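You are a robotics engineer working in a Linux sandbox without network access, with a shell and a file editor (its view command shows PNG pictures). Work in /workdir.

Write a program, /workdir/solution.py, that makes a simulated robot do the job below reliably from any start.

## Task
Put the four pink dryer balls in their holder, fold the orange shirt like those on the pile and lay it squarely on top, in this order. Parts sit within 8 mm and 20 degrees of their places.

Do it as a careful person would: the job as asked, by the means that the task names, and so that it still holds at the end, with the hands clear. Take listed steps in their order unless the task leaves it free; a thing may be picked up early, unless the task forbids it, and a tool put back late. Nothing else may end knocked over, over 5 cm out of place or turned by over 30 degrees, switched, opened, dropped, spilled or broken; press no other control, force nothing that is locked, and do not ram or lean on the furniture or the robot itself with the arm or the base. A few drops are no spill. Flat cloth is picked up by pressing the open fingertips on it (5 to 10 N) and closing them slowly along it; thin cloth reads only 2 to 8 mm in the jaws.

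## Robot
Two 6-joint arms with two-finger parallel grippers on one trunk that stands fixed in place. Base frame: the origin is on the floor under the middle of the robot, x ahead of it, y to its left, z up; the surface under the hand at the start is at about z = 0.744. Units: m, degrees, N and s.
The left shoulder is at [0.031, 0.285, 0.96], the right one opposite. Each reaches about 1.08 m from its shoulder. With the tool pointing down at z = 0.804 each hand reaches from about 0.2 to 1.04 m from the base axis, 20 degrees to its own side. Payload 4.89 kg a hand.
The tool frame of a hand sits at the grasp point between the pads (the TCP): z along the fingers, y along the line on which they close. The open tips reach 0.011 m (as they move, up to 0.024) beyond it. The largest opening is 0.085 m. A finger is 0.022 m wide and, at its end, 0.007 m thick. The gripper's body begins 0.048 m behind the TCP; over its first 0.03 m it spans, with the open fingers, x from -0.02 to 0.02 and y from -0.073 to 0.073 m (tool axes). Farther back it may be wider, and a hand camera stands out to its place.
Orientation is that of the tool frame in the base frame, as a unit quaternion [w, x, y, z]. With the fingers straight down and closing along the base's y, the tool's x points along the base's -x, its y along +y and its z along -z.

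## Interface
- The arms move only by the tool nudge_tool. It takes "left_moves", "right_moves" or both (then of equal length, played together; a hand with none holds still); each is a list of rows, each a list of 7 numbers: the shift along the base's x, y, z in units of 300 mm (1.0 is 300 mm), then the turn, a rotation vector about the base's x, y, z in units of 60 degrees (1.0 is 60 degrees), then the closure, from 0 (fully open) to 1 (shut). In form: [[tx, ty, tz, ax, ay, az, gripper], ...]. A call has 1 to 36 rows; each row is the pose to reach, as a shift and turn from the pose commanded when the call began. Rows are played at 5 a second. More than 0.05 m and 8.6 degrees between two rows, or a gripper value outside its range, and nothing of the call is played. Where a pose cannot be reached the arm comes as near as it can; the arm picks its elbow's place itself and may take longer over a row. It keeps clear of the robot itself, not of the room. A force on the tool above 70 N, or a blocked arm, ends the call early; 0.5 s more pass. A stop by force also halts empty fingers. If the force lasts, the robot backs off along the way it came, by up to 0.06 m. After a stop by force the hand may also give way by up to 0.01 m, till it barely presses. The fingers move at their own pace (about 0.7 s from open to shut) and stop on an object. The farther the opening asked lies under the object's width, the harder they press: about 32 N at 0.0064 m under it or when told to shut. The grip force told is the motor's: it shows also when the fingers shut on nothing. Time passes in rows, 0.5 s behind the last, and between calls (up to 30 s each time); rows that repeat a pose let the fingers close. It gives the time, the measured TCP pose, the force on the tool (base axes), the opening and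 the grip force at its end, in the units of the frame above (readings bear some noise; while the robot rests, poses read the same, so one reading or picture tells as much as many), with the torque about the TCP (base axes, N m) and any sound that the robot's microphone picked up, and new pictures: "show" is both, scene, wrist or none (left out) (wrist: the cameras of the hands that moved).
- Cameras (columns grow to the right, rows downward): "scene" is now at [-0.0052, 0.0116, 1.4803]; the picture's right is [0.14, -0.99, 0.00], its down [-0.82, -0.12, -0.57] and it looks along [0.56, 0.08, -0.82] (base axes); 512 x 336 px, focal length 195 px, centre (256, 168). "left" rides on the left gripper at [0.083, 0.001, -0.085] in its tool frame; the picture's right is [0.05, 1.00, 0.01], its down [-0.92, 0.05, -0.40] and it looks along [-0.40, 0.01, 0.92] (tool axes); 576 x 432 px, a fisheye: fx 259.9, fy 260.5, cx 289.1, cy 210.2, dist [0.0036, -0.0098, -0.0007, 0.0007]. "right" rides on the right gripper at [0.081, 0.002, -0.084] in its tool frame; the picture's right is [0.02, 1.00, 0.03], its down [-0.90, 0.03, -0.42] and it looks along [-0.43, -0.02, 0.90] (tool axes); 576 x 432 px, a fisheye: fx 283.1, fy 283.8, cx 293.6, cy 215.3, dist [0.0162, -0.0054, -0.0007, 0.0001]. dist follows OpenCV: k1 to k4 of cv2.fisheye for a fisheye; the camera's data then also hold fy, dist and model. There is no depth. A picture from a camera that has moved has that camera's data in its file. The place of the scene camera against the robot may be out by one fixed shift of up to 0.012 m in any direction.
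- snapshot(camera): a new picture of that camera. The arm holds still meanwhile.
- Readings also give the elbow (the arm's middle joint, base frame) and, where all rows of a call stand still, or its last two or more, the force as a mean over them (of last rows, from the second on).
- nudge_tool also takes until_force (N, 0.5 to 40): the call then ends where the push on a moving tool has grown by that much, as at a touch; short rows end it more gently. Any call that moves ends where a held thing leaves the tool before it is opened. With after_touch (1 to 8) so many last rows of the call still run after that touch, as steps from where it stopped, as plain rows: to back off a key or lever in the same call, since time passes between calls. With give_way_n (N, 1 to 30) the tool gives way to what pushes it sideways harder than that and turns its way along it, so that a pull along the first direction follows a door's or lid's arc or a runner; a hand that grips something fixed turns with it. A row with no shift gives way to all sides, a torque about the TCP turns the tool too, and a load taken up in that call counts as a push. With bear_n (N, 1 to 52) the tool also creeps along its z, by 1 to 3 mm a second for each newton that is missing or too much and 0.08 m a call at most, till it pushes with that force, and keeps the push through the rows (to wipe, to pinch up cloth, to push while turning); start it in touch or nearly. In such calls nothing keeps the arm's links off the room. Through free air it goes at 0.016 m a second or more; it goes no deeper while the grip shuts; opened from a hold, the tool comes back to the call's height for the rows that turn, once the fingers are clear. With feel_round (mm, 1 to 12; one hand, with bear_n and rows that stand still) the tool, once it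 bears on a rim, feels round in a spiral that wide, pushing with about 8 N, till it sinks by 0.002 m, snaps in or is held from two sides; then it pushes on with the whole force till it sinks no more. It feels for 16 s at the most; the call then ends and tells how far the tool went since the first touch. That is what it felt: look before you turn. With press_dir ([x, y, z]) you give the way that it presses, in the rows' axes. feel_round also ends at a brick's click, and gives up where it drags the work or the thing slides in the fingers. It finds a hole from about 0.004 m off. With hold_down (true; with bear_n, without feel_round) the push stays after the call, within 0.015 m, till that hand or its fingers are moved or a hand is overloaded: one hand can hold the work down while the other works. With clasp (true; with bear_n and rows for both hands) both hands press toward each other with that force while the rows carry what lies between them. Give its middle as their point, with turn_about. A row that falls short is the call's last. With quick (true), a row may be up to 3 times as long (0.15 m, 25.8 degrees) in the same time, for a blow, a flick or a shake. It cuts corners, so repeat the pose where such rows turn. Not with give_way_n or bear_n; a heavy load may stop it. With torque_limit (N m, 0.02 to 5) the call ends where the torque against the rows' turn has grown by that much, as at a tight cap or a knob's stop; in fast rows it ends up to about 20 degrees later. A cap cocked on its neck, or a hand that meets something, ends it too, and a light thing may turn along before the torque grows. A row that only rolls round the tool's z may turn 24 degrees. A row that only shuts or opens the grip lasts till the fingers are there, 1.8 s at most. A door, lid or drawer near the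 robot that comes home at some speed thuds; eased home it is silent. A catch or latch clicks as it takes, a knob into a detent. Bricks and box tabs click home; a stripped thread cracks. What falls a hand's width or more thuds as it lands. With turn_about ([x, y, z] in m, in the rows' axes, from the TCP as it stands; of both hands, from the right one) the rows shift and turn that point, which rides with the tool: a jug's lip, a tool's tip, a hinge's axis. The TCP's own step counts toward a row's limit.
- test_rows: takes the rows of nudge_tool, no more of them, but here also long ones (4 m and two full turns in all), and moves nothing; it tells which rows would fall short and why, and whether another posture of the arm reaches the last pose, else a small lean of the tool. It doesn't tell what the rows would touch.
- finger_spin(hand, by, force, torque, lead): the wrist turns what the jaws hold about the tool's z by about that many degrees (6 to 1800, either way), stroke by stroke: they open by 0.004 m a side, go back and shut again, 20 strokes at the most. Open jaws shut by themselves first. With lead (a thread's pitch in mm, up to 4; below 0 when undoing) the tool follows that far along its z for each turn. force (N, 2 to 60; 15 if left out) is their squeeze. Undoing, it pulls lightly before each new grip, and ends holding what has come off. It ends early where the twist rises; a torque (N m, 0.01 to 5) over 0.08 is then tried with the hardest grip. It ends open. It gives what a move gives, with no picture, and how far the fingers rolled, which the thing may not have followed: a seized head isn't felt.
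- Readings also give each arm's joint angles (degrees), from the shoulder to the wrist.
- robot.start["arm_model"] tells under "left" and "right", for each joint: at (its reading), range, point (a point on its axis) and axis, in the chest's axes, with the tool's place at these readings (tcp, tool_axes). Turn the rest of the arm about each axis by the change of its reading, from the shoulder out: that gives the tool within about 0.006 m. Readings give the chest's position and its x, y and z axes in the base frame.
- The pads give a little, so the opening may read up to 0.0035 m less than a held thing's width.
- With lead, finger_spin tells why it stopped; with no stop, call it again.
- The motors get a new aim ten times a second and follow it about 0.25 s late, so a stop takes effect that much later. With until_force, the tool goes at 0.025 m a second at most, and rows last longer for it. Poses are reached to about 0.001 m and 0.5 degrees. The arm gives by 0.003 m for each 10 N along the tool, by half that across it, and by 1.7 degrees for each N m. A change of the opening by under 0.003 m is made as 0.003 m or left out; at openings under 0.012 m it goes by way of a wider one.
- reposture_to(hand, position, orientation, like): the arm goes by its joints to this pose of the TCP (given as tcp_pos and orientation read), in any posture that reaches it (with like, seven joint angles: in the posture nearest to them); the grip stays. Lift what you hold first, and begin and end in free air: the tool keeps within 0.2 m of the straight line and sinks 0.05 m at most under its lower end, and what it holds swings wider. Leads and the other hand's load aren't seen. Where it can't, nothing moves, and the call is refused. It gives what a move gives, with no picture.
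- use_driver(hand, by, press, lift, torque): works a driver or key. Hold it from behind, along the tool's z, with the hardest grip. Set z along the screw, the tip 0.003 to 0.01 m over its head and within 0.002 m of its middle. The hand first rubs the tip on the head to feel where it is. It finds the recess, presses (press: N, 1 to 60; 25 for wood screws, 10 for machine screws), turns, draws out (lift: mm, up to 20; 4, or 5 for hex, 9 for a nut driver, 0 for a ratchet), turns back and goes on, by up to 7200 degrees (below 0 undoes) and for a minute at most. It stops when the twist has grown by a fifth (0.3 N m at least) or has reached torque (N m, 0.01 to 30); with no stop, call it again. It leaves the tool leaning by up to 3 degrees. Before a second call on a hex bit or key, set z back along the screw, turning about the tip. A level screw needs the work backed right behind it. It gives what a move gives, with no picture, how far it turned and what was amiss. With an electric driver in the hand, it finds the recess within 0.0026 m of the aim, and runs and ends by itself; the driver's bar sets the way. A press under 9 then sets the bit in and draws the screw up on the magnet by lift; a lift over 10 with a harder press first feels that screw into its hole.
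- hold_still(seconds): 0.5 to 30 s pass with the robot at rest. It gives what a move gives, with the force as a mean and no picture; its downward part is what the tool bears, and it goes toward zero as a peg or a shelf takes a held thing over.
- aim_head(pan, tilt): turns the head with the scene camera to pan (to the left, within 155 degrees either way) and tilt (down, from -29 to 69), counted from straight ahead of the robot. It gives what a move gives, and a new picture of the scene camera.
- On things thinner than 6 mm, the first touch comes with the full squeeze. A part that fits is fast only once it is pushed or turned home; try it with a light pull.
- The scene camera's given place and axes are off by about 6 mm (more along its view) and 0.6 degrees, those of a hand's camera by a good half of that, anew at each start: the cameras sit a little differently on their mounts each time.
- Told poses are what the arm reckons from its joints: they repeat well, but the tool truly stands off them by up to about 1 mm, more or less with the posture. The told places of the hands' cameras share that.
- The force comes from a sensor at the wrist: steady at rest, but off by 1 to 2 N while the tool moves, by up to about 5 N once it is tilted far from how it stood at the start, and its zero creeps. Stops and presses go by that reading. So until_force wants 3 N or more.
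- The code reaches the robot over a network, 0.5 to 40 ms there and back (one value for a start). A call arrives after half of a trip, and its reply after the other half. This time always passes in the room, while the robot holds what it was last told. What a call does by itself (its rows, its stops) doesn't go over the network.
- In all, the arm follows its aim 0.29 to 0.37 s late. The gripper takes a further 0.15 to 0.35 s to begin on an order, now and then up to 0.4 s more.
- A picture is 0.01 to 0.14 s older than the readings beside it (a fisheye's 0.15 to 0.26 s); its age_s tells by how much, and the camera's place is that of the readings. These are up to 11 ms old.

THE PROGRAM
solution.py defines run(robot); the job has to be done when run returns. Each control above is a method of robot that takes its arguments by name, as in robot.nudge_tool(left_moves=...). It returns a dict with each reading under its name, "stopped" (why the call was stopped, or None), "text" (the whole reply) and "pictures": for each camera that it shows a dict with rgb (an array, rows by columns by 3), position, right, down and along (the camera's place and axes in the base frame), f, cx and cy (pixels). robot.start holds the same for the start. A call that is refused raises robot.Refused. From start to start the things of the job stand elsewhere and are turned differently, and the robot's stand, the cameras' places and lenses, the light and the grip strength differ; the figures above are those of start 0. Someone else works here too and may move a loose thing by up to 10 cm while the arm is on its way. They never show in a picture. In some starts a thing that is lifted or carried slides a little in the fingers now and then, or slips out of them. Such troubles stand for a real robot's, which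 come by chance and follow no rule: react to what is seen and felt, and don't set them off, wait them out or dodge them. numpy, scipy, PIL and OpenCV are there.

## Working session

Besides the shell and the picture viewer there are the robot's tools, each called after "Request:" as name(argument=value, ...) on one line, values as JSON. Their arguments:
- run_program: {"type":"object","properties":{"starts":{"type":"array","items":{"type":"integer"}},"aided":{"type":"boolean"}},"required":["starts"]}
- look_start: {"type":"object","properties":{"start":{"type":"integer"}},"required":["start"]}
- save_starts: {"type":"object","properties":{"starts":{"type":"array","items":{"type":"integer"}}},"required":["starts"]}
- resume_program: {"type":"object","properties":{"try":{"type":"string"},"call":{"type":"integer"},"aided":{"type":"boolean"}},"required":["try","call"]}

Start 0 reads:
t: 0.0
left_tcp_pos: [0.5312, 0.1794, 1.0213]
left_orientation: [0.0, 0.0, 1.0, -0.001]
left_wrist_force: [0.0, 0.0, 0.0]
left_ft_torque: [0.0, 0.0, 0.0]
left_finger_gap: 0.0852
left_grip_force: 0.1
left_joint angles: [12.3, 5.2, 0.0, 102.7, 107.9, 89.9, 12.4]
left_elbow: [0.096, 0.4051, 1.3829]
right_tcp_pos: [0.6371, -0.3114, 1.0245]
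right_orientation: [0.0, 0.0, 1.0, 0.0]
right_wrist_force: [0.0, 0.0, 0.0]
right_ft_torque: [0.0, 0.0, 0.0]
right_finger_gap: 0.0852
right_grip_force: 0.0
right_joint angles: [-2.5, 12.9, 0.0, 93.1, 106.0, 90.0, -2.5]
right_elbow: [0.1549, -0.4169, 1.3741]
chest position: [-0.0001, 0.0001, 0.9602]
chest axes: [[1.0, -0.0002, 0.0], [0.0002, 1.0, 0.0], [0.0, 0.0, 1.0]]
head pan, tilt: [8.2, 55.5]
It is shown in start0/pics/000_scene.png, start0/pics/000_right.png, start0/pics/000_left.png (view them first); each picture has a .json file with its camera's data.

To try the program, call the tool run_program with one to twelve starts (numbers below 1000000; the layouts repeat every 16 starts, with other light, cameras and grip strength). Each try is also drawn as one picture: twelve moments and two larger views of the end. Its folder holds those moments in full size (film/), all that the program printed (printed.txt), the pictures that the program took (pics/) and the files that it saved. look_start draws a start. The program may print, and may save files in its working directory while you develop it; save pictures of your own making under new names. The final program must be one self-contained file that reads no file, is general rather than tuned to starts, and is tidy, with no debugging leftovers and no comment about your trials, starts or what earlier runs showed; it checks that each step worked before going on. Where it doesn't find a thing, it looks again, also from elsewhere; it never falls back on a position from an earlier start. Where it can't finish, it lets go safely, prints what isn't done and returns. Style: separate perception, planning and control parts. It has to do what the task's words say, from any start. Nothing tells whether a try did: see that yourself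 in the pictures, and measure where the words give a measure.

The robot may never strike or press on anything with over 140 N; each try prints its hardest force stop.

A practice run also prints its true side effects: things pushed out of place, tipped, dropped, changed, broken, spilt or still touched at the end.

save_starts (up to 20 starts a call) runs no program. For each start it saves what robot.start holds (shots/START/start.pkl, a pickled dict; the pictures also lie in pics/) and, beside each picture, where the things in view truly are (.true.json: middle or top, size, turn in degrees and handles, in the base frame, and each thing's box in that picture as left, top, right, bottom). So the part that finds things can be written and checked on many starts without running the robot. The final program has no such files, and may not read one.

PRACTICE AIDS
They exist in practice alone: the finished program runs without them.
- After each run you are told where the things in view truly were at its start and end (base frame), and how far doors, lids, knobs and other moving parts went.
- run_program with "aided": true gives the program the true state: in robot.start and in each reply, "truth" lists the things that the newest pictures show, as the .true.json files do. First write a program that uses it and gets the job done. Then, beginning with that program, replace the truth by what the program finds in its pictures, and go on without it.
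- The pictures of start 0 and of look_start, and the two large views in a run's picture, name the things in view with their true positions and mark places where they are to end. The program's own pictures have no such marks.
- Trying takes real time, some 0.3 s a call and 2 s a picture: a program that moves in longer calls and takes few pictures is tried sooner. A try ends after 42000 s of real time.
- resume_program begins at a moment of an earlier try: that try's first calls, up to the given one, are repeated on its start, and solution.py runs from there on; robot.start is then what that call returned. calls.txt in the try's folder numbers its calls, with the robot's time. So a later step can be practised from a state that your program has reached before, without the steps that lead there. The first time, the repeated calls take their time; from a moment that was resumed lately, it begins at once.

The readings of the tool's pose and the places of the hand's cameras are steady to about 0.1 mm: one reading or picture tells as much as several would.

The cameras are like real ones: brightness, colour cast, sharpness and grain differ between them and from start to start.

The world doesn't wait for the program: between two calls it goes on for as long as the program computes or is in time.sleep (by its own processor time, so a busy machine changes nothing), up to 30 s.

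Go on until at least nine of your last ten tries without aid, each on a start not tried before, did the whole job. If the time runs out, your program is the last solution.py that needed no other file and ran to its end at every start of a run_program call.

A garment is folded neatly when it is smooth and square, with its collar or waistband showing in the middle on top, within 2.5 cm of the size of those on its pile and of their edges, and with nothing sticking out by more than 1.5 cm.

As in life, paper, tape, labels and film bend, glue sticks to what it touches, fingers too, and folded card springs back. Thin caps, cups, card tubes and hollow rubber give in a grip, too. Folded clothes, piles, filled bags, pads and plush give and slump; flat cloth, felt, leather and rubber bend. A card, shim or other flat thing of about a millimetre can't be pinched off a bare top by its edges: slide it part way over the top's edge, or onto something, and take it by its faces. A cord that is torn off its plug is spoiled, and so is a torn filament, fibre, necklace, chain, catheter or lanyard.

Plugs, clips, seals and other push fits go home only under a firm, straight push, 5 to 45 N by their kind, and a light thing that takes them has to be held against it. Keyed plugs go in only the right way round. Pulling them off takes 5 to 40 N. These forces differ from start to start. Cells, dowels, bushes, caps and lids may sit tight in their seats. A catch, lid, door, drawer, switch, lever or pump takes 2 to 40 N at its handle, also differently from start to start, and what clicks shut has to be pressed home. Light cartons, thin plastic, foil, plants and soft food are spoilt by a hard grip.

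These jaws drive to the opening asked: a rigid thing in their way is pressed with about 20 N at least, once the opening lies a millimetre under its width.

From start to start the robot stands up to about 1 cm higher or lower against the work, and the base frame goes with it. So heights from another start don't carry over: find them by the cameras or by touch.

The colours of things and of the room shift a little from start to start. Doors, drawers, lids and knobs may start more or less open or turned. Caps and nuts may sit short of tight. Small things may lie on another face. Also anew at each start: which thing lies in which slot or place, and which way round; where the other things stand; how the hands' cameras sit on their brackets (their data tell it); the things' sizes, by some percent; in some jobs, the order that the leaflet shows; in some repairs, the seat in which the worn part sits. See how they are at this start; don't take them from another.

```bash
cd /workdir; ls -laR . | head -50; cat start0/pics/*.json; nproc; python3 -c "import cv2,scipy,numpy;print(cv2.__version__,scipy.__version__,numpy.__version__)"
```

```text
.:
total 16
drwxr-xr-x  4 agent agent 4096 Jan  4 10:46 .
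drwxr-xr-x 22 root  root  4096 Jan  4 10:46 ..
drwxr-xr-x  2 agent agent 4096 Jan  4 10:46 pics
drwxr-xr-x  3 agent agent 4096 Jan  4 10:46 start0

./pics:
total 8
drwxr-xr-x 2 agent agent 4096 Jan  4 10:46 .
drwxr-xr-x 4 agent agent 4096 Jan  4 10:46 ..

./start0:
total 12
drwxr-xr-x 3 agent agent 4096 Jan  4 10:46 .
drwxr-xr-x 4 agent agent 4096 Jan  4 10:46 ..
drwxr-xr-x 2 agent agent 4096 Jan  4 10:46 pics

./start0/pics:
total 1048
drwxr-xr-x 2 agent agent   4096 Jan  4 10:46 .
drwxr-xr-x 3 agent agent   4096 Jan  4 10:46 ..
-rw-r--r-- 1 agent agent    274 Jan  1  1970 000_left.json
-rw-r--r-- 1 agent agent 380681 Jan  1  1970 000_left.png
-rw-r--r-- 1 agent agent    275 Jan  1  1970 000_right.json
-rw-r--r-- 1 agent agent 385337 Jan  1  1970 000_right.png
-rw-r--r-- 1 agent agent    199 Jan  1  1970 000_scene.json
-rw-r--r-- 1 agent agent 280035 Jan  1  1970 000_scene.png
{"position": [0.4476, 0.1821, 1.1075], "right": [-0.0477, 0.9987, -0.0146], "down": [0.916, 0.0495, 0.398], "along": [0.3983, 0.0057, -0.9172], "f": 259.9, "cx": 289.1, "cy": 210.2, "fy": 260.5, "dist": [0.0036, -0.0098, -0.0007, 0.0007], "model": "fisheye", "age_s": 0.204}{"position": [0.5566, -0.3084, 1.1085], "right": [-0.0154, 0.9995, -0.026], "down": [0.9049, 0.025, 0.4249], "along": [0.4253, -0.017, -0.9049], "f": 283.1, "cx": 293.6, "cy": 215.3, "fy": 283.8, "dist": [0.0162, -0.0054, -0.0007, 0.0001], "model": "fisheye", "age_s": 0.247}{"position": [-0.0052, 0.0116, 1.4803], "right": [0.1418, -0.9899, 0.0], "down": [-0.8161, -0.1169, -0.5659], "along": [0.5602, 0.0802, -0.8244], "f": 195.0, "cx": 256.0, "cy": 168.0, "age_s": 0.048}2
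4.12.0 1.16.1 2.3.5
```

View /workdir/start0/pics/000_scene.png

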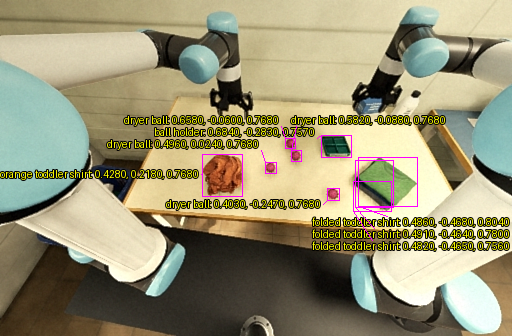

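View /workdir/start0/pics/000_left.png

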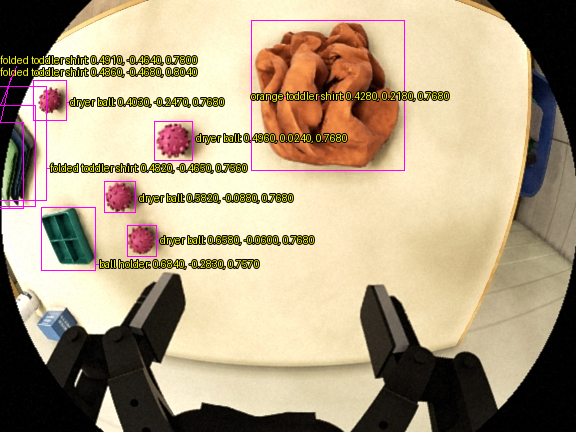

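View /workdir/start0/pics/000_right.png

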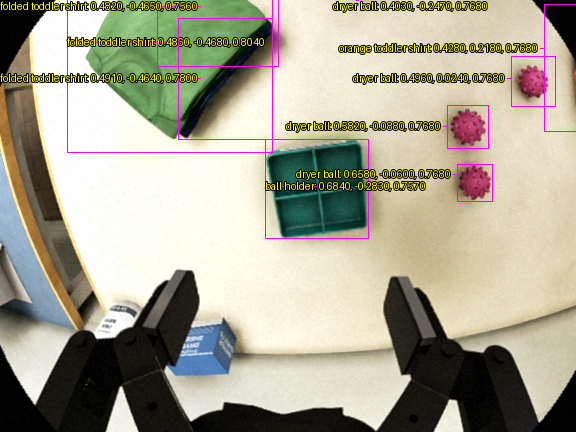

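Request:
save_starts(starts=[0,1,2,3,4,5,6,7,8,9,10,11,12,13,14,15])

```text
shots/0: start.pkl, pics/000_scene.true.json, pics/000_right.true.json, pics/000_left.true.json
shots/1: start.pkl, pics/000_scene.true.json, pics/000_right.true.json, pics/000_left.true.json
shots/2: start.pkl, pics/000_scene.true.json, pics/000_right.true.json, pics/000_left.true.json
shots/3: start.pkl, pics/000_scene.true.json, pics/000_right.true.json, pics/000_left.true.json
shots/4: start.pkl, pics/000_scene.true.json, pics/000_right.true.json, pics/000_left.true.json
shots/5: start.pkl, pics/000_scene.true.json, pics/000_right.true.json, pics/000_left.true.json
shots/6: start.pkl, pics/000_scene.true.json, pics/000_right.true.json, pics/000_left.true.json
shots/7: start.pkl, pics/000_scene.true.json, pics/000_right.true.json, pics/000_left.true.json
shots/8: start.pkl, pics/000_scene.true.json, pics/000_right.true.json, pics/000_left.true.json
shots/9: start.pkl, pics/000_scene.true.json, pics/000_right.true.json, pics/000_left.true.json
shots/10: start.pkl, pics/000_scene.true.json, pics/000_right.true.json, pics/000_left.true.json
shots/11: start.pkl, pics/000_scene.true.json, pics/000_right.true.json, pics/000_left.true.json
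shots/12: start.pkl, pics/000_scene.true.json, pics/000_right.true.json, pics/000_left.true.json
shots/13: start.pkl, pics/000_scene.true.json, pics/000_right.true.json, pics/000_left.true.json
shots/14: start.pkl, pics/000_scene.true.json, pics/000_right.true.json, pics/000_left.true.json
shots/15: start.pkl, pics/000_scene.true.json, pics/000_right.true.json, pics/000_left.true.json
```

Request:
look_start(start=1)

```text
t: 0.0
left_tcp_pos: [0.5548, -0.0792, 1.0158]
left_orientation: [0.0, 0.0, 1.0, 0.0]
left_wrist_force: [0.0, 0.0, 0.0]
left_ft_torque: [0.0, 0.0, 0.0]
left_finger_gap: 0.0851
left_grip_force: 0.0
left_joint angles: [34.3, 28.9, 0.0, 72.0, 100.9, 90.0, 34.3]
left_elbow: [0.226, 0.299, 1.332]
right_tcp_pos: [0.4686, -0.4942, 1.0386]
right_orientation: [0.0, -0.001, 1.0, 0.001]
right_wrist_force: [0.0, 0.0, 0.0]
right_ft_torque: [0.0, 0.0, 0.0]
right_finger_gap: 0.0851
right_grip_force: 0.1
right_joint angles: [-29.2, -11.8, 0.0, 115.9, 104.0, 90.0, -29.2]
right_elbow: [-0.0129, -0.3709, 1.376]
chest position: [-0.0001, -0.0001, 0.9599]
chest axes: [[1.0, 0.0004, 0.0], [-0.0004, 1.0, 0.0], [0.0, 0.0, 1.0]]
head pan, tilt: [-25.6, 46.1]
pictures: runs/002_start1/pics/000_scene.png, runs/002_start1/pics/000_right.png, runs/002_start1/pics/000_left.png
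```

```bash
cd /workdir; cat shots/0/pics/000_scene.true.json; echo; python3 -c "
import pickle
d=pickle.load(open('shots/0/start.pkl','rb'))
for k,v in d.items():
    if k!='pictures': print(k,v)
print({k:(v if k!='rgb' else v.shape) for k,v in d['pictures']['left'].items()})
"
python3 -c "
from PIL import Image
for name in ['scene','left','right']:
  for h in range(2):
    ims=[Image.open(f'shots/{i}/pics/000_{name}.png') for i in range(h*8,h*8+8)]
    w,hh=ims[0].size
    M=Image.new('RGB',(w*3,hh*3))
    for i,im in enumerate(ims): M.paste(im,((i%3)*w,(i//3)*hh))
    M.save(f'pics/m_{name}{h}.png')
"; pip list 2>/dev/null; which gcc g++ cc; free -g
```

```text
{"time_s": 0.0, "things": [{"name": "ball holder", "centre": [0.684, -0.283, 0.757], "size": [0.12, 0.12, 0.025], "yaw": -80.0, "tilt": 0, "foot_top_z": [0.744, 0.77], "box": [321, 135, 351, 157]}, {"name": "dryer ball", "centre": [0.582, -0.088, 0.768], "size": [0.049, 0.049, 0.048], "yaw": -127.0, "tilt": 0, "foot_top_z": [0.744, 0.793], "box": [291, 150, 301, 161]}, {"name": "dryer ball", "centre": [0.403, -0.247, 0.768], "size": [0.049, 0.049, 0.048], "yaw": 171.0, "tilt": 0, "foot_top_z": [0.744, 0.793], "box": [327, 188, 339, 200]}, {"name": "dryer ball", "centre": [0.496, 0.024, 0.768], "size": [0.049, 0.049, 0.048], "yaw": -160.0, "tilt": 0, "foot_top_z": [0.744, 0.793], "box": [265, 162, 276, 173]}, {"name": "dryer ball", "centre": [0.658, -0.06, 0.768], "size": [0.049, 0.049, 0.048], "yaw": -97.0, "tilt": 0, "foot_top_z": [0.744, 0.793], "box": [285, 138, 295, 148]}, {"name": "orange toddler shirt", "centre": [0.428, 0.218, 0.768], "corners": [[0.515, 0.177, 0.772], [0.489, 0.307, 0.761], [0.33, 0.27, 0.75], [0.379, 0.143, 0.769]], "top_z": 0.815, "own_corners": [[0.349, 0.179, 0.746], [0.334, 0.252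, 0.747], [0.42, 0.305, 0.747], [0.494, 0.202, 0.745]], "lies_open": 0.2, "neck": [0.468, 0.296, 0.76], "box": [202, 154, 242, 196]}, {"name": "folded toddler shirt", "centre": [0.486, -0.468, 0.804], "corners": [[0.611, -0.456, 0.815], [0.483, -0.341, 0.815], [0.373, -0.455, 0.816], [0.486, -0.591, 0.815]], "top_z": 0.817, "box": [358, 157, 417, 206]}, {"name": "folded toddler shirt", "centre": [0.491, -0.464, 0.78], "corners": [[0.615, -0.45, 0.79], [0.485, -0.337, 0.79], [0.377, -0.452, 0.791], [0.493, -0.587, 0.79]], "top_z": 0.792, "box": [355, 160, 393, 207]}, {"name": "folded toddler shirt", "centre": [0.482, -0.465, 0.756], "corners": [[0.608, -0.456, 0.766], [0.482, -0.338, 0.767], [0.369, -0.448, 0.767], [0.478, -0.588, 0.767]], "top_z": 0.768, "box": [353, 181, 391, 211]}]}
stopped None
text t: 0.0
left_tcp_pos: [0.5312, 0.1794, 1.0213]
left_orientation: [0.0, 0.0, 1.0, -0.001]
left_wrist_force: [0.0, 0.0, 0.0]
left_ft_torque: [0.0, 0.0, 0.0]
left_finger_gap: 0.0852
left_grip_force: 0.1
left_joint angles: [12.3, 5.2, 0.0, 102.7, 107.9, 89.9, 12.4]
left_elbow: [0.096, 0.4051, 1.3829]
right_tcp_pos: [0.6371, -0.3114, 1.0245]
right_orientation: [0.0, 0.0, 1.0, 0.0]
right_wrist_force: [0.0, 0.0, 0.0]
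right_ft_torque: [0.0, 0.0, 0.0]
right_finger_gap: 0.0852
right_grip_force: 0.0
right_joint angles: [-2.5, 12.9, 0.0, 93.1, 106.0, 90.0, -2.5]
right_elbow: [0.1549, -0.4169, 1.3741]
chest position: [-0.0001, 0.0001, 0.9602]
chest axes: [[1.0, -0.0002, 0.0], [0.0002, 1.0, 0.0], [0.0, 0.0, 1.0]]
head pan, tilt: [8.2, 55.5]
t 0.0
left_tcp_pos [0.5312, 0.1794, 1.0213]
left_orientation [0.0, 0.0, 1.0, -0.001]
left_wrist_force [0.0, 0.0, 0.0]
left_ft_torque [0.0, 0.0, 0.0]
left_finger_gap 0.0852
left_grip_force 0.1
left_joint angles [12.3, 5.2, 0.0, 102.7, 107.9, 89.9, 12.4]
left_elbow [0.096, 0.4051, 1.3829]
right_tcp_pos [0.6371, -0.3114, 1.0245]
right_orientation [0.0, 0.0, 1.0, 0.0]
right_wrist_force [0.0, 0.0, 0.0]
right_ft_torque [0.0, 0.0, 0.0]
right_finger_gap 0.0852
right_grip_force 0.0
right_joint angles [-2.5, 12.9, 0.0, 93.1, 106.0, 90.0, -2.5]
right_elbow [0.1549, -0.4169, 1.3741]
chest position [-0.0001, 0.0001, 0.9602]
chest axes [[1.0, -0.0002, 0.0], [0.0002, 1.0, 0.0], [0.0, 0.0, 1.0]]
head pan, tilt [8.2, 55.5]
arm_model {'left': {'at': [12.33, 5.15, 0.0, 102.67, 107.86, 89.94, 12.35], 'range': [[-170.0, 170.0], [-95.0, 112.0], [0.0, 0.0], [2.0, 164.0], [-66.0, 273.0], [-170.0, 170.0], [-175.0, 175.0]], 'point': [[0.06, 0.42, 0.0], [0.0305, 0.2852, 0.0], [0.0305, 0.2852, 0.0], [0.0958, 0.405, 0.4233], [0.4604, 0.3253, 0.3033], [0.4333, 0.2012, 0.3033], [0.531, 0.1798, 0.2033]], 'axis': [[0.0, 0.0, -1.0], [0.2136, 0.9769, 0.0], [0.0, 0.0, 0.0], [0.2136, 0.9769, 0.0], [-0.2136, -0.9769, 0.0], [0.9769, -0.2136, 0.0006], [-0.0004, 0.0011, 1.0]], 'slides': [False, False, False, False, False, False, False], 'tcp': [0.531, 0.1796, 0.0613], 'tool_axes': [[-1.0, -0.0004, -0.0004], [-0.0004, 1.0, -0.0011], [0.0004, -0.0011, -1.0]]}, 'right': {'at': [-2.49, 12.88, 0.0,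 93.09, 106.01, 90.02, -2.51], 'range': [[-170.0, 170.0], [-95.0, 112.0], [0.0, 0.0], [2.0, 164.0], [-66.0, 273.0], [-170.0, 170.0], [-175.0, 175.0]], 'point': [[0.06, -0.42, 0.0], [0.066, -0.2821, 0.0], [0.066, -0.2821, 0.0], [0.155, -0.4171, 0.4143], [0.5315, -0.4335, 0.3064], [0.537, -0.3066, 0.3064], [0.637, -0.311, 0.2065]], 'axis': [[0.0, 0.0, 1.0], [0.0434, 0.9991, 0.0], [0.0, 0.0, 0.0], [0.0434, 0.9991, 0.0], [-0.0434, -0.9991, 0.0], [-0.9991, 0.0434, -0.0007], [0.0007, -0.0004, -1.0]], 'slides': [False, False, False, False, False, False, False], 'tcp': [0.6371, -0.311, 0.0645], 'tool_axes': [[-1.0, -0.0004, -0.0007], [-0.0004, 1.0, -0.0004], [0.0007, -0.0004, -1.0]]}}
{'position': array([0.4476, 0.1821, 1.1075]), 'right': array([-0.0477,  0.9987, -0.0146]), 'down': array([0.916 , 0.0495, 0.398 ]), 'along': array([ 0.3983,  0.0057, -0.9172]), 'f': 259.9, 'cx': 289.1, 'cy': 210.2, 'fy': 260.5, 'dist': array([ 0.0036, -0.0098, -0.0007,  0.0007]), 'model': 'fisheye', 'age_s': 0.204, 'rgb': (432, 576, 3)}
               total        used        free      shared  buff/cache   available
Mem:               3           0           3           0           0           3
Swap:              0           0           0which: no gcc in (/usr/local/sbin:/usr/local/bin:/usr/sbin:/usr/bin:/sbin:/bin)
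which: no g++ in (/usr/local/sbin:/usr/local/bin:/usr/sbin:/usr/bin:/sbin:/bin)
which: no cc in (/usr/local/sbin:/usr/local/bin:/usr/sbin:/usr/bin:/sbin:/bin)
```

View /workdir/pics/m_scene0.png

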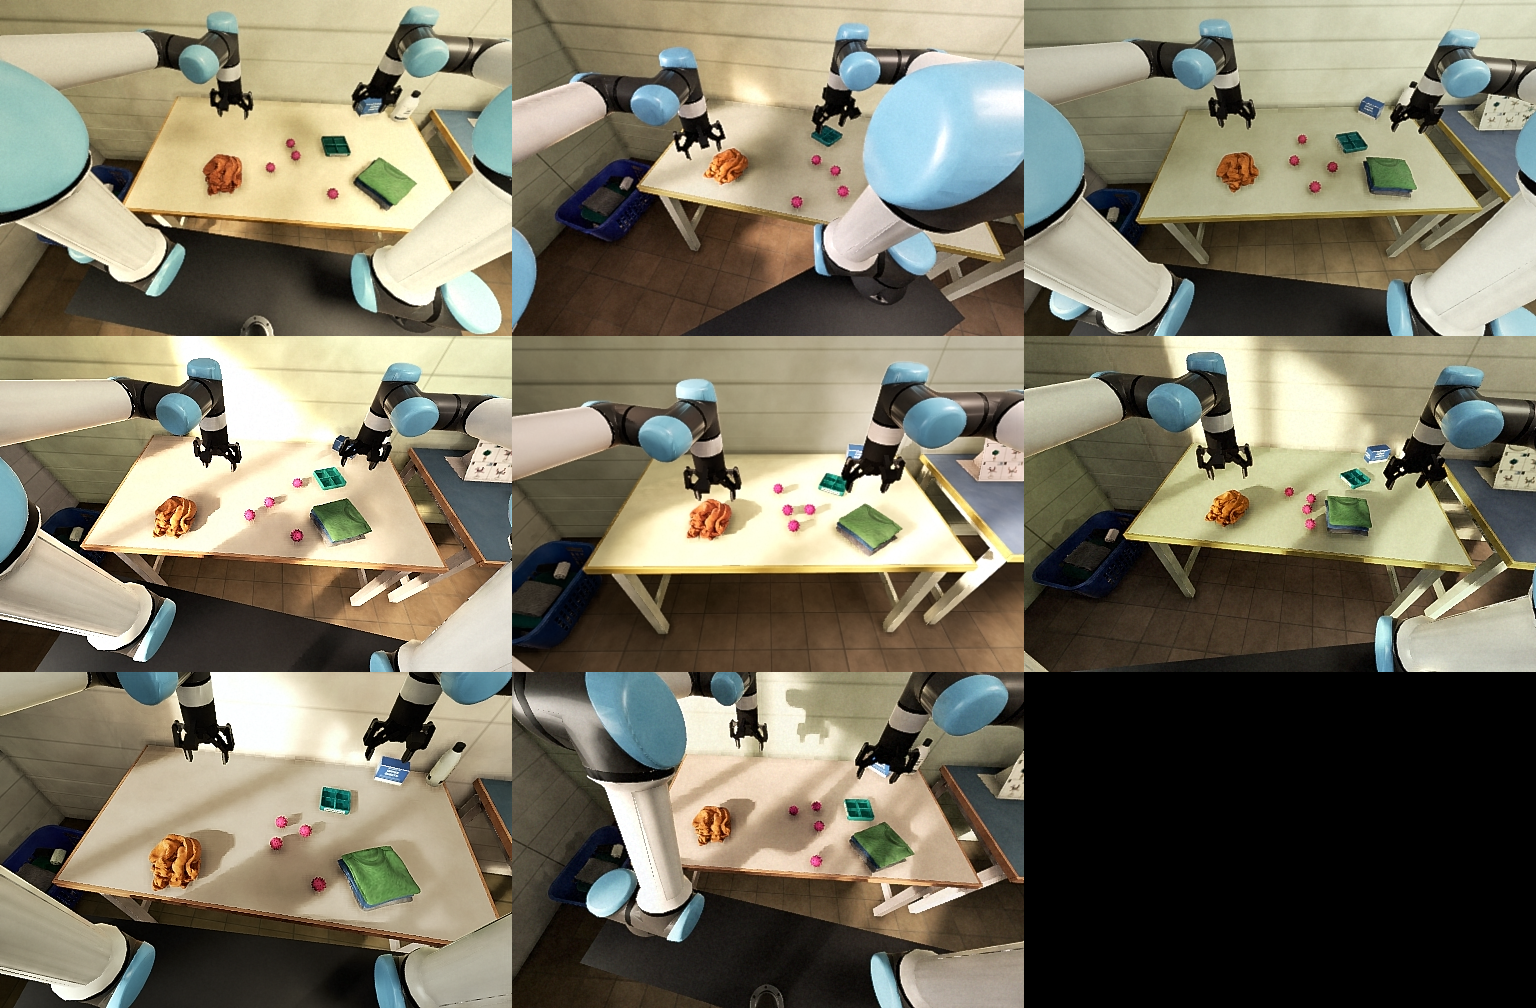

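View /workdir/pics/m_scene1.png

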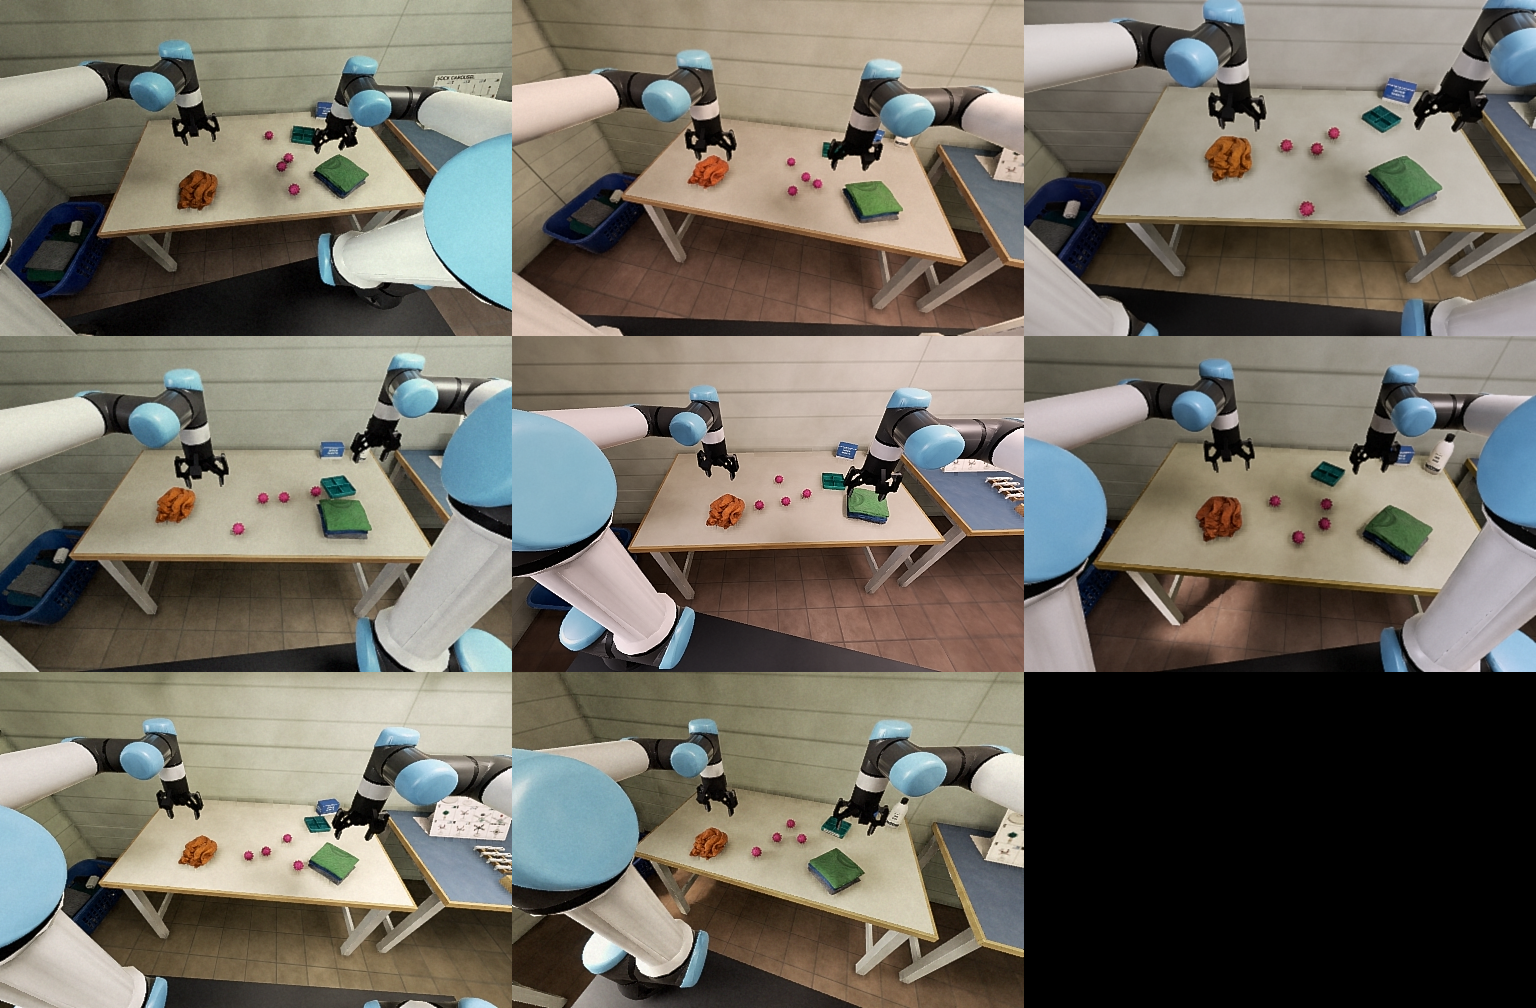

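```bash
cd /workdir; cat > /tmp/t.py <<'E'
import json,numpy as np,pickle
for s in range(16):
    T={}
    for c in ['scene','left','right']:
        for t in json.load(open(f'shots/{s}/pics/000_{c}.true.json'))['things']:
            T[(t['name'],tuple(t['centre']))]=t
    d=pickle.load(open(f'shots/{s}/start.pkl','rb'))
    print('==',s, 'f',[d['pictures'][c]['f'] for c in ['scene','left','right']], d['pictures']['scene']['position'],[d['pictures'][c]['rgb'].shape for c in ['scene','left','right']])
    for (n,c),t in T.items():
        if n=='dryer ball': print('  ball',c,t['size'][0],end='')
        elif n=='ball holder': print('  holder',c,t['size'],t['yaw'],t['foot_top_z'])
        elif n.startswith('folded'):
            C=np.array(t['corners']);e=np.roll(C,-1,0)-C
            print('  folded',c,np.linalg.norm(e,axis=1).round(3),np.degrees(np.arctan2(e[:,1],e[:,0])).round(0),t['top_z'],{k:v for k,v in t.items() if k not in('name','centre','corners','top_z','box')})
        else: print('\n ',{k:v for k,v in t.items() if k not in ('box','corners')})
E
python3 /tmp/t.py; python3 -c "
import pkgutil
print([m.name for m in pkgutil.iter_modules() if 'site-packages' in str(m.module_finder)])"; python3 --version
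```

```text
== 0 f [195.0, 259.9, 283.1] [-0.0052  0.0116  1.4803] [(336, 512, 3), (432, 576, 3), (432, 576, 3)]
  holder (0.684, -0.283, 0.757) [0.12, 0.12, 0.025] -80.0 [0.744, 0.77]
  ball (0.582, -0.088, 0.768) 0.049  ball (0.403, -0.247, 0.768) 0.049  ball (0.496, 0.024, 0.768) 0.049  ball (0.658, -0.06, 0.768) 0.049
  {'name': 'orange toddler shirt', 'centre': [0.428, 0.218, 0.768], 'top_z': 0.815, 'own_corners': [[0.349, 0.179, 0.746], [0.334, 0.252, 0.747], [0.42, 0.305, 0.747], [0.494, 0.202, 0.745]], 'lies_open': 0.2, 'neck': [0.468, 0.296, 0.76]}
  folded (0.486, -0.468, 0.804) [0.172 0.158 0.177 0.184] [ 138. -134.  -50.   47.] 0.817 {}
  folded (0.491, -0.464, 0.78) [0.172 0.158 0.178 0.183] [ 139. -133.  -49.   48.] 0.792 {}
  folded (0.482, -0.465, 0.756) [0.173 0.158 0.177 0.185] [ 137. -136.  -52.   45.] 0.768 {}
== 1 f [225.7, 251.3, 279.6] [-0.0023 -0.0401  1.4946] [(336, 512, 3), (432, 576, 3), (432, 576, 3)]
  holder (0.713, -0.719, 0.749) [0.12, 0.12, 0.025] 107.0 [0.737, 0.762]
  ball (0.573, -0.56, 0.761) 0.049  ball (0.373, -0.556, 0.761) 0.049  ball (0.481, -0.599, 0.761) 0.049  ball (0.409, -0.36, 0.761) 0.049
  {'name': 'orange toddler shirt', 'centre': [0.709, -0.17, 0.76], 'top_z': 0.808, 'own_corners': [[0.644, -0.11, 0.738], [0.707, -0.07, 0.739], [0.787, -0.132, 0.739], [0.717, -0.237, 0.738]], 'lies_open': 0.2, 'neck': [0.796, -0.181, 0.752]}
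  folded (0.274, -0.743, 0.796) [0.173 0.158 0.178 0.184] [ 118. -154.  -70.   28.] 0.809 {}
  folded (0.28, -0.741, 0.772) [0.171 0.158 0.177 0.183] [ 119. -153.  -69.   29.] 0.784 {}
  folded (0.271, -0.739, 0.748) [0.173 0.158 0.177 0.184] [ 117. -155.  -72.   26.] 0.76 {}
== 2 f [206.9, 263.6, 260.5] [0.0035 0.009  1.4904] [(336, 512, 3), (432, 576, 3), (432, 576, 3)]
  holder (0.86, -0.274, 0.749) [0.128, 0.128, 0.027] -161.0 [0.736, 0.763]
  ball (0.685, 0.015, 0.761) 0.052  ball (0.662, -0.165, 0.761) 0.052  ball (0.843, -0.018, 0.761) 0.052  ball (0.54, -0.084, 0.761) 0.052
  {'name': 'orange toddler shirt', 'centre': [0.598, 0.26, 0.759], 'top_z': 0.807, 'own_corners': [[0.54, 0.194, 0.737], [0.498, 0.256, 0.738], [0.558, 0.337, 0.738], [0.665, 0.27, 0.737]], 'lies_open': 0.2, 'neck': [0.606, 0.348, 0.751]}
  folded (0.634, -0.407, 0.795) [0.173 0.158 0.177 0.184] [-178.  -90.   -7.   91.] 0.808 {}
  folded (0.635, -0.401, 0.771) [0.171 0.158 0.177 0.184] [-177.  -90.   -6.   92.] 0.783 {}
  folded (0.629, -0.408, 0.747) [0.173 0.158 0.177 0.185] [-180.  -92.   -8.   89.] 0.759 {}
== 3 f [210.4, 270.1, 262.9] [-2.0000e-04  1.7600e-02  1.4872e+00] [(336, 512, 3), (432, 576, 3), (432, 576, 3)]
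  holder (0.83, -0.195, 0.745) [0.123, 0.123, 0.026] 117.0 [0.732, 0.758]
  ball (0.606, 0.072, 0.757) 0.051  ball (0.518, 0.143, 0.757) 0.051  ball (0.754, -0.04, 0.757) 0.051  ball (0.46, -0.062, 0.757) 0.051
  {'name': 'orange toddler shirt', 'centre': [0.44, 0.441, 0.755], 'top_z': 0.803, 'own_corners': [[0.357, 0.41, 0.734], [0.349, 0.484, 0.735], [0.441, 0.528, 0.734], [0.503, 0.418, 0.733]], 'lies_open': 0.2, 'neck': [0.488, 0.514, 0.747]}
  folded (0.558, -0.23, 0.792) [0.173 0.158 0.178 0.185] [ 121. -151.  -67.   30.] 0.805 {}
  folded (0.564, -0.228, 0.767) [0.173 0.157 0.176 0.184] [ 122. -150.  -67.   31.] 0.78 {}
  folded (0.555, -0.226, 0.744) [0.172 0.158 0.178 0.185] [ 120. -153.  -69.   28.] 0.755 {}
== 4 f [245.9, 271.4, 278.9] [1.060e-02 1.300e-03 1.501e+00] [(336, 512, 3), (432, 576, 3), (432, 576, 3)]
  holder (0.969, -0.306, 0.761) [0.123, 0.123, 0.026] -117.0 [0.748, 0.774]
  ball (0.683, -0.09, 0.773) 0.051  ball (0.778, -0.166, 0.773) 0.051  ball (0.918, -0.033, 0.773) 0.051  ball (0.773, -0.071, 0.773) 0.051
  {'name': 'orange toddler shirt', 'centre': [0.711, 0.249, 0.771], 'top_z': 0.819, 'own_corners': [[0.622, 0.24, 0.75], [0.634, 0.314, 0.751], [0.733, 0.333, 0.751], [0.766, 0.21, 0.749]], 'lies_open': 0.2, 'neck': [0.776, 0.307, 0.764]}
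  folded (0.669, -0.382, 0.808) [0.172 0.158 0.177 0.184] [ 128. -145.  -61.   37.] 0.821 {}
  folded (0.674, -0.379, 0.783) [0.172 0.158 0.177 0.183] [ 129. -143.  -59.   38.] 0.796 {}
  folded (0.666, -0.378, 0.76) [0.172 0.159 0.177 0.185] [ 126. -146.  -62.   35.] 0.772 {}
== 5 f [225.0, 280.2, 267.9] [ 0.0079 -0.0081  1.497 ] [(336, 512, 3), (432, 576, 3), (432, 576, 3)]
  holder (0.926, -0.492, 0.743) [0.116, 0.116, 0.025] -158.0 [0.73, 0.755]
  ball (0.711, -0.198, 0.754) 0.048  ball (0.836, -0.13, 0.754) 0.048  ball (0.78, -0.228, 0.754) 0.048  ball (0.625, -0.197, 0.754) 0.048
  {'name': 'orange toddler shirt', 'centre': [0.743, 0.158, 0.754], 'top_z': 0.801, 'own_corners': [[0.658, 0.182, 0.732], [0.696, 0.246, 0.733], [0.795, 0.227, 0.733], [0.781, 0.102, 0.731]], 'lies_open': 0.2, 'neck': [0.825, 0.188, 0.746]}
  folded (0.66, -0.368, 0.79) [0.184 0.172 0.158 0.177] [  78.  169. -103.  -19.] 0.803 {}
  folded (0.662, -0.362, 0.766) [0.184 0.171 0.158 0.178] [  80.  170. -102.  -18.] 0.778 {}
  folded (0.656, -0.368, 0.742) [0.185 0.173 0.158 0.178] [  77.  168. -105.  -21.] 0.754 {}
== 6 f [247.1, 265.3, 244.9] [-0.0043  0.0098  1.481 ] [(336, 512, 3), (432, 576, 3), (432, 576, 3)]
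  holder (0.731, -0.234, 0.751) [0.114, 0.114, 0.024] -97.0 [0.739, 0.763]
  ball (0.556, -0.113, 0.762) 0.047  ball (0.586, -0.024, 0.762) 0.047  ball (0.488, -0.012, 0.762) 0.047  ball (0.347, -0.155, 0.762) 0.047
  {'name': 'orange toddler shirt', 'centre': [0.373, 0.31, 0.762], 'top_z': 0.81, 'own_corners': [[0.292, 0.274, 0.741], [0.28, 0.348, 0.742], [0.369, 0.397, 0.741], [0.438, 0.29, 0.74]], 'lies_open': 0.2, 'neck': [0.417, 0.385, 0.755]}
  folded (0.394, -0.337, 0.799) [0.184 0.173 0.159 0.177] [ 109. -160.  -72.   12.] 0.812 {}
  folded (0.393, -0.331, 0.774) [0.184 0.172 0.158 0.178] [ 111. -159.  -71.   13.] 0.787 {}
  folded (0.39, -0.339, 0.751) [0.184 0.173 0.159 0.177] [ 108. -161.  -73.   11.] 0.763 {}
== 7 f [199.1, 265.4, 280.4] [-0.0067  0.018   1.48  ] [(336, 512, 3), (432, 576, 3), (432, 576, 3)]
  holder (0.724, -0.264, 0.756) [0.12, 0.12, 0.025] -169.0 [0.743, 0.768]
  ball (0.691, -0.062, 0.767) 0.05  ball (0.638, 0.041, 0.767) 0.05  ball (0.571, -0.085, 0.767) 0.05  ball (0.392, -0.091, 0.767) 0.05
  {'name': 'orange toddler shirt', 'centre': [0.468, 0.377, 0.766], 'top_z': 0.814, 'own_corners': [[0.398, 0.323, 0.745], [0.369, 0.392, 0.746], [0.444, 0.46, 0.745], [0.536, 0.373, 0.744]], 'lies_open': 0.2, 'neck': [0.493, 0.461, 0.758]}
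  folded (0.517, -0.346, 0.803) [0.173 0.158 0.177 0.184] [ 127. -145.  -61.   37.] 0.816 {}
  folded (0.523, -0.343, 0.778) [0.172 0.158 0.177 0.183] [ 128. -143.  -60.   38.] 0.791 {}
  folded (0.514, -0.342, 0.755) [0.173 0.158 0.177 0.185] [ 126. -146.  -63.   35.] 0.766 {}
== 8 f [197.9, 263.4, 252.6] [ 0.0019 -0.0206  1.491 ] [(336, 512, 3), (432, 576, 3), (432, 576, 3)]
  holder (0.824, -0.499, 0.75) [0.131, 0.131, 0.028] -24.0 [0.736, 0.764]
  ball (0.657, -0.349, 0.763) 0.054  ball (0.607, -0.296, 0.763) 0.054  ball (0.463, -0.311, 0.763) 0.054  ball (0.851, -0.298, 0.763) 0.054
  {'name': 'orange toddler shirt', 'centre': [0.549, 0.108, 0.759], 'top_z': 0.807, 'own_corners': [[0.461, 0.115, 0.738], [0.485, 0.185, 0.739], [0.586, 0.187, 0.738], [0.597, 0.061, 0.737]], 'lies_open': 0.2, 'neck': [0.624, 0.155, 0.752]}
  folded (0.495, -0.55, 0.796) [0.184 0.173 0.158 0.177] [ 113. -156.  -68.   15.] 0.809 {}
  folded (0.493, -0.544, 0.771) [0.184 0.171 0.158 0.177] [ 114. -155.  -68.   16.] 0.784 {}
  folded (0.49, -0.552, 0.748) [0.184 0.173 0.158 0.177] [ 111. -158.  -70.   14.] 0.76 {}
== 9 f [219.5, 259.9, 274.2] [0.0109 0.0034 1.5016] [(336, 512, 3), (432, 576, 3), (432, 576, 3)]
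  holder (0.987, -0.341, 0.756) [0.118, 0.118, 0.025] 78.0 [0.743, 0.768]
  ball (0.868, -0.101, 0.767) 0.049  ball (0.759, -0.166, 0.767) 0.049  ball (0.668, -0.098, 0.767) 0.049  ball (0.716, -0.216, 0.767) 0.049
  {'name': 'orange toddler shirt', 'centre': [0.776, 0.304, 0.767], 'top_z': 0.815, 'own_corners': [[0.688, 0.315, 0.745], [0.716, 0.384, 0.746], [0.817, 0.38, 0.746], [0.821, 0.254, 0.744]], 'lies_open': 0.2, 'neck': [0.853, 0.346, 0.759]}
  folded (0.62, -0.429, 0.803) [0.185 0.173 0.159 0.177] [ 100. -169.  -81.    2.] 0.816 {}
  folded (0.62, -0.423, 0.779) [0.184 0.172 0.158 0.177] [ 101. -168.  -81.    3.] 0.791 {}
  folded (0.616, -0.43, 0.755) [0.184 0.172 0.159 0.177] [  98. -171.  -83.    1.] 0.767 {}
== 10 f [258.7, 266.1, 279.1] [0.0028 0.0067 1.4893] [(336, 512, 3), (432, 576, 3), (432, 576, 3)]
  holder (0.953, -0.386, 0.75) [0.126, 0.126, 0.027] 41.0 [0.737, 0.763]
  ball (0.736, 0.025, 0.762) 0.052  ball (0.825, -0.167, 0.762) 0.052  ball (0.727, -0.095, 0.762) 0.052  ball (0.452, -0.058, 0.762) 0.052
  {'name': 'orange toddler shirt', 'centre': [0.651, 0.229, 0.76], 'top_z': 0.808, 'own_corners': [[0.572, 0.188, 0.739], [0.556, 0.261, 0.74], [0.641, 0.315, 0.739], [0.717, 0.214, 0.738]], 'lies_open': 0.2, 'neck': [0.69, 0.308, 0.752]}
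  folded (0.582, -0.39, 0.797) [0.184 0.173 0.159 0.177] [ 120. -149.  -61.   23.] 0.81 {}
  folded (0.579, -0.384, 0.772) [0.184 0.172 0.158 0.177] [ 121. -148.  -60.   24.] 0.785 {}
  folded (0.578, -0.392, 0.749) [0.185 0.173 0.158 0.177] [ 119. -150.  -62.   21.] 0.76 {}
== 11 f [229.5, 275.7, 238.4] [ 0.0081 -0.0071  1.4973] [(336, 512, 3), (432, 576, 3), (432, 576, 3)]
  holder (0.836, -0.477, 0.758) [0.13, 0.13, 0.028] 98.0 [0.744, 0.772]
  ball (0.779, -0.103, 0.77) 0.054  ball (0.607, 0.017, 0.77) 0.054  ball (0.774, -0.2, 0.77) 0.054  ball (0.8, -0.357, 0.77) 0.054
  {'name': 'orange toddler shirt', 'centre': [0.773, 0.292, 0.767], 'top_z': 0.815, 'own_corners': [[0.684, 0.282, 0.746], [0.695, 0.356, 0.747], [0.794, 0.376, 0.746], [0.828, 0.255, 0.745]], 'lies_open': 0.2, 'neck': [0.837, 0.351, 0.76]}
  folded (0.621, -0.422, 0.804) [0.184 0.173 0.158 0.177] [ 83. 175. -98. -14.] 0.817 {}
  folded (0.623, -0.416, 0.779) [0.184 0.171 0.157 0.177] [ 85. 176. -97. -13.] 0.792 {}
  folded (0.616, -0.421, 0.756) [0.185 0.172 0.158 0.177] [ 82. 173. -99. -15.] 0.767 {}
== 12 f [203.6, 272.8, 269.7] [0.0057 0.0188 1.4959] [(336, 512, 3), (432, 576, 3), (432, 576, 3)]
  holder (0.984, -0.162, 0.749) [0.123, 0.123, 0.026] 96.0 [0.736, 0.762]
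  ball (0.754, 0.08, 0.76) 0.051  ball (0.699, 0.207, 0.76) 0.051  ball (0.923, 0.145, 0.76) 0.051  ball (0.835, -0.022, 0.76) 0.051
  {'name': 'orange toddler shirt', 'centre': [0.621, 0.353, 0.759], 'top_z': 0.807, 'own_corners': [[0.534, 0.336, 0.738], [0.539, 0.411, 0.739], [0.636, 0.439, 0.738], [0.68, 0.32, 0.737]], 'lies_open': 0.2, 'neck': [0.681, 0.417, 0.751]}
  folded (0.806, -0.315, 0.796) [0.184 0.172 0.159 0.176] [176. -93.  -5.  79.] 0.809 {}
  folded (0.8, -0.314, 0.771) [0.183 0.172 0.157 0.177] [177. -92.  -4.  80.] 0.783 {}
  folded (0.806, -0.32, 0.747) [0.185 0.172 0.158 0.177] [175. -94.  -7.  77.] 0.759 {}
== 13 f [250.0, 269.9, 265.0] [ 0.0068 -0.011   1.4956] [(336, 512, 3), (432, 576, 3), (432, 576, 3)]
  holder (0.892, -0.342, 0.751) [0.123, 0.123, 0.026] 47.0 [0.738, 0.764]
  ball (0.728, -0.075, 0.763) 0.051  ball (0.537, -0.139, 0.763) 0.051  ball (0.688, -0.281, 0.763) 0.051  ball (0.586, -0.248, 0.763) 0.051
  {'name': 'orange toddler shirt', 'centre': [0.663, 0.139, 0.761], 'top_z': 0.809, 'own_corners': [[0.579, 0.111, 0.74], [0.573, 0.185, 0.741], [0.666, 0.226, 0.74], [0.725, 0.114, 0.739]], 'lies_open': 0.2, 'neck': [0.713, 0.211, 0.754]}
  folded (0.515, -0.499, 0.798) [0.184 0.173 0.158 0.178] [ 127. -143.  -55.   29.] 0.811 {}
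  folded (0.512, -0.494, 0.773) [0.185 0.172 0.158 0.177] [ 128. -141.  -53.   30.] 0.786 {}
  folded (0.511, -0.502, 0.75) [0.184 0.173 0.159 0.177] [ 125. -144.  -56.   28.] 0.762 {}
== 14 f [197.1, 271.9, 257.0] [0.0105 0.0053 1.5011] [(336, 512, 3), (432, 576, 3), (432, 576, 3)]
  holder (1.002, -0.317, 0.761) [0.13, 0.13, 0.027] 11.0 [0.747, 0.775]
  ball (0.698, 0.083, 0.774) 0.053  ball (0.735, -0.006, 0.774) 0.053  ball (0.844, -0.123, 0.774) 0.053  ball (0.651, -0.164, 0.774) 0.053
  {'name': 'orange toddler shirt', 'centre': [0.707, 0.339, 0.771], 'top_z': 0.819, 'own_corners': [[0.618, 0.342, 0.749], [0.64, 0.414, 0.75], [0.741, 0.419, 0.75], [0.756, 0.293, 0.748]], 'lies_open': 0.2, 'neck': [0.779, 0.388, 0.763]}
  folded (0.678, -0.338, 0.807) [0.172 0.159 0.176 0.184] [ 140. -132.  -48.   49.] 0.82 {}
  folded (0.682, -0.334, 0.783) [0.172 0.157 0.177 0.183] [ 141. -131.  -47.   50.] 0.795 {}
  folded (0.674, -0.335, 0.759) [0.172 0.158 0.177 0.185] [ 139. -134.  -50.   47.] 0.771 {}
== 15 f [204.0, 274.6, 285.4] [0.0046 0.03   1.4989] [(336, 512, 3), (432, 576, 3), (432, 576, 3)]
  holder (0.976, -0.068, 0.751) [0.131, 0.131, 0.028] -109.0 [0.737, 0.765]
  ball (0.911, 0.183, 0.763) 0.054  ball (0.774, 0.227, 0.763) 0.054  ball (0.806, 0.098, 0.763) 0.054  ball (0.643, 0.293, 0.763) 0.054
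  {'name': 'orange toddler shirt', 'centre': [0.621, 0.543, 0.76], 'top_z': 0.808, 'own_corners': [[0.536, 0.52, 0.739], [0.535, 0.595, 0.74], [0.63, 0.629, 0.739], [0.682, 0.514, 0.738]], 'lies_open': 0.2, 'neck': [0.677, 0.611, 0.753]}
  folded (0.643, -0.087, 0.797) [0.172 0.159 0.178 0.184] [ 140. -132.  -48.   49.] 0.81 {}
  folded (0.648, -0.083, 0.772) [0.172 0.158 0.176 0.185] [ 141. -131.  -48.   50.] 0.785 {}
  folded (0.64, -0.084, 0.749) [0.172 0.158 0.177 0.185] [ 139. -134.  -50.   47.] 0.76 {}
['OpenGL', 'PIL', 'absl', 'etils', 'fsspec', 'glfw', 'importlib_resources', 'mujoco', 'numpy', 'scipy', 'typing_extensions', 'zipp']
Python 3.13.15
```

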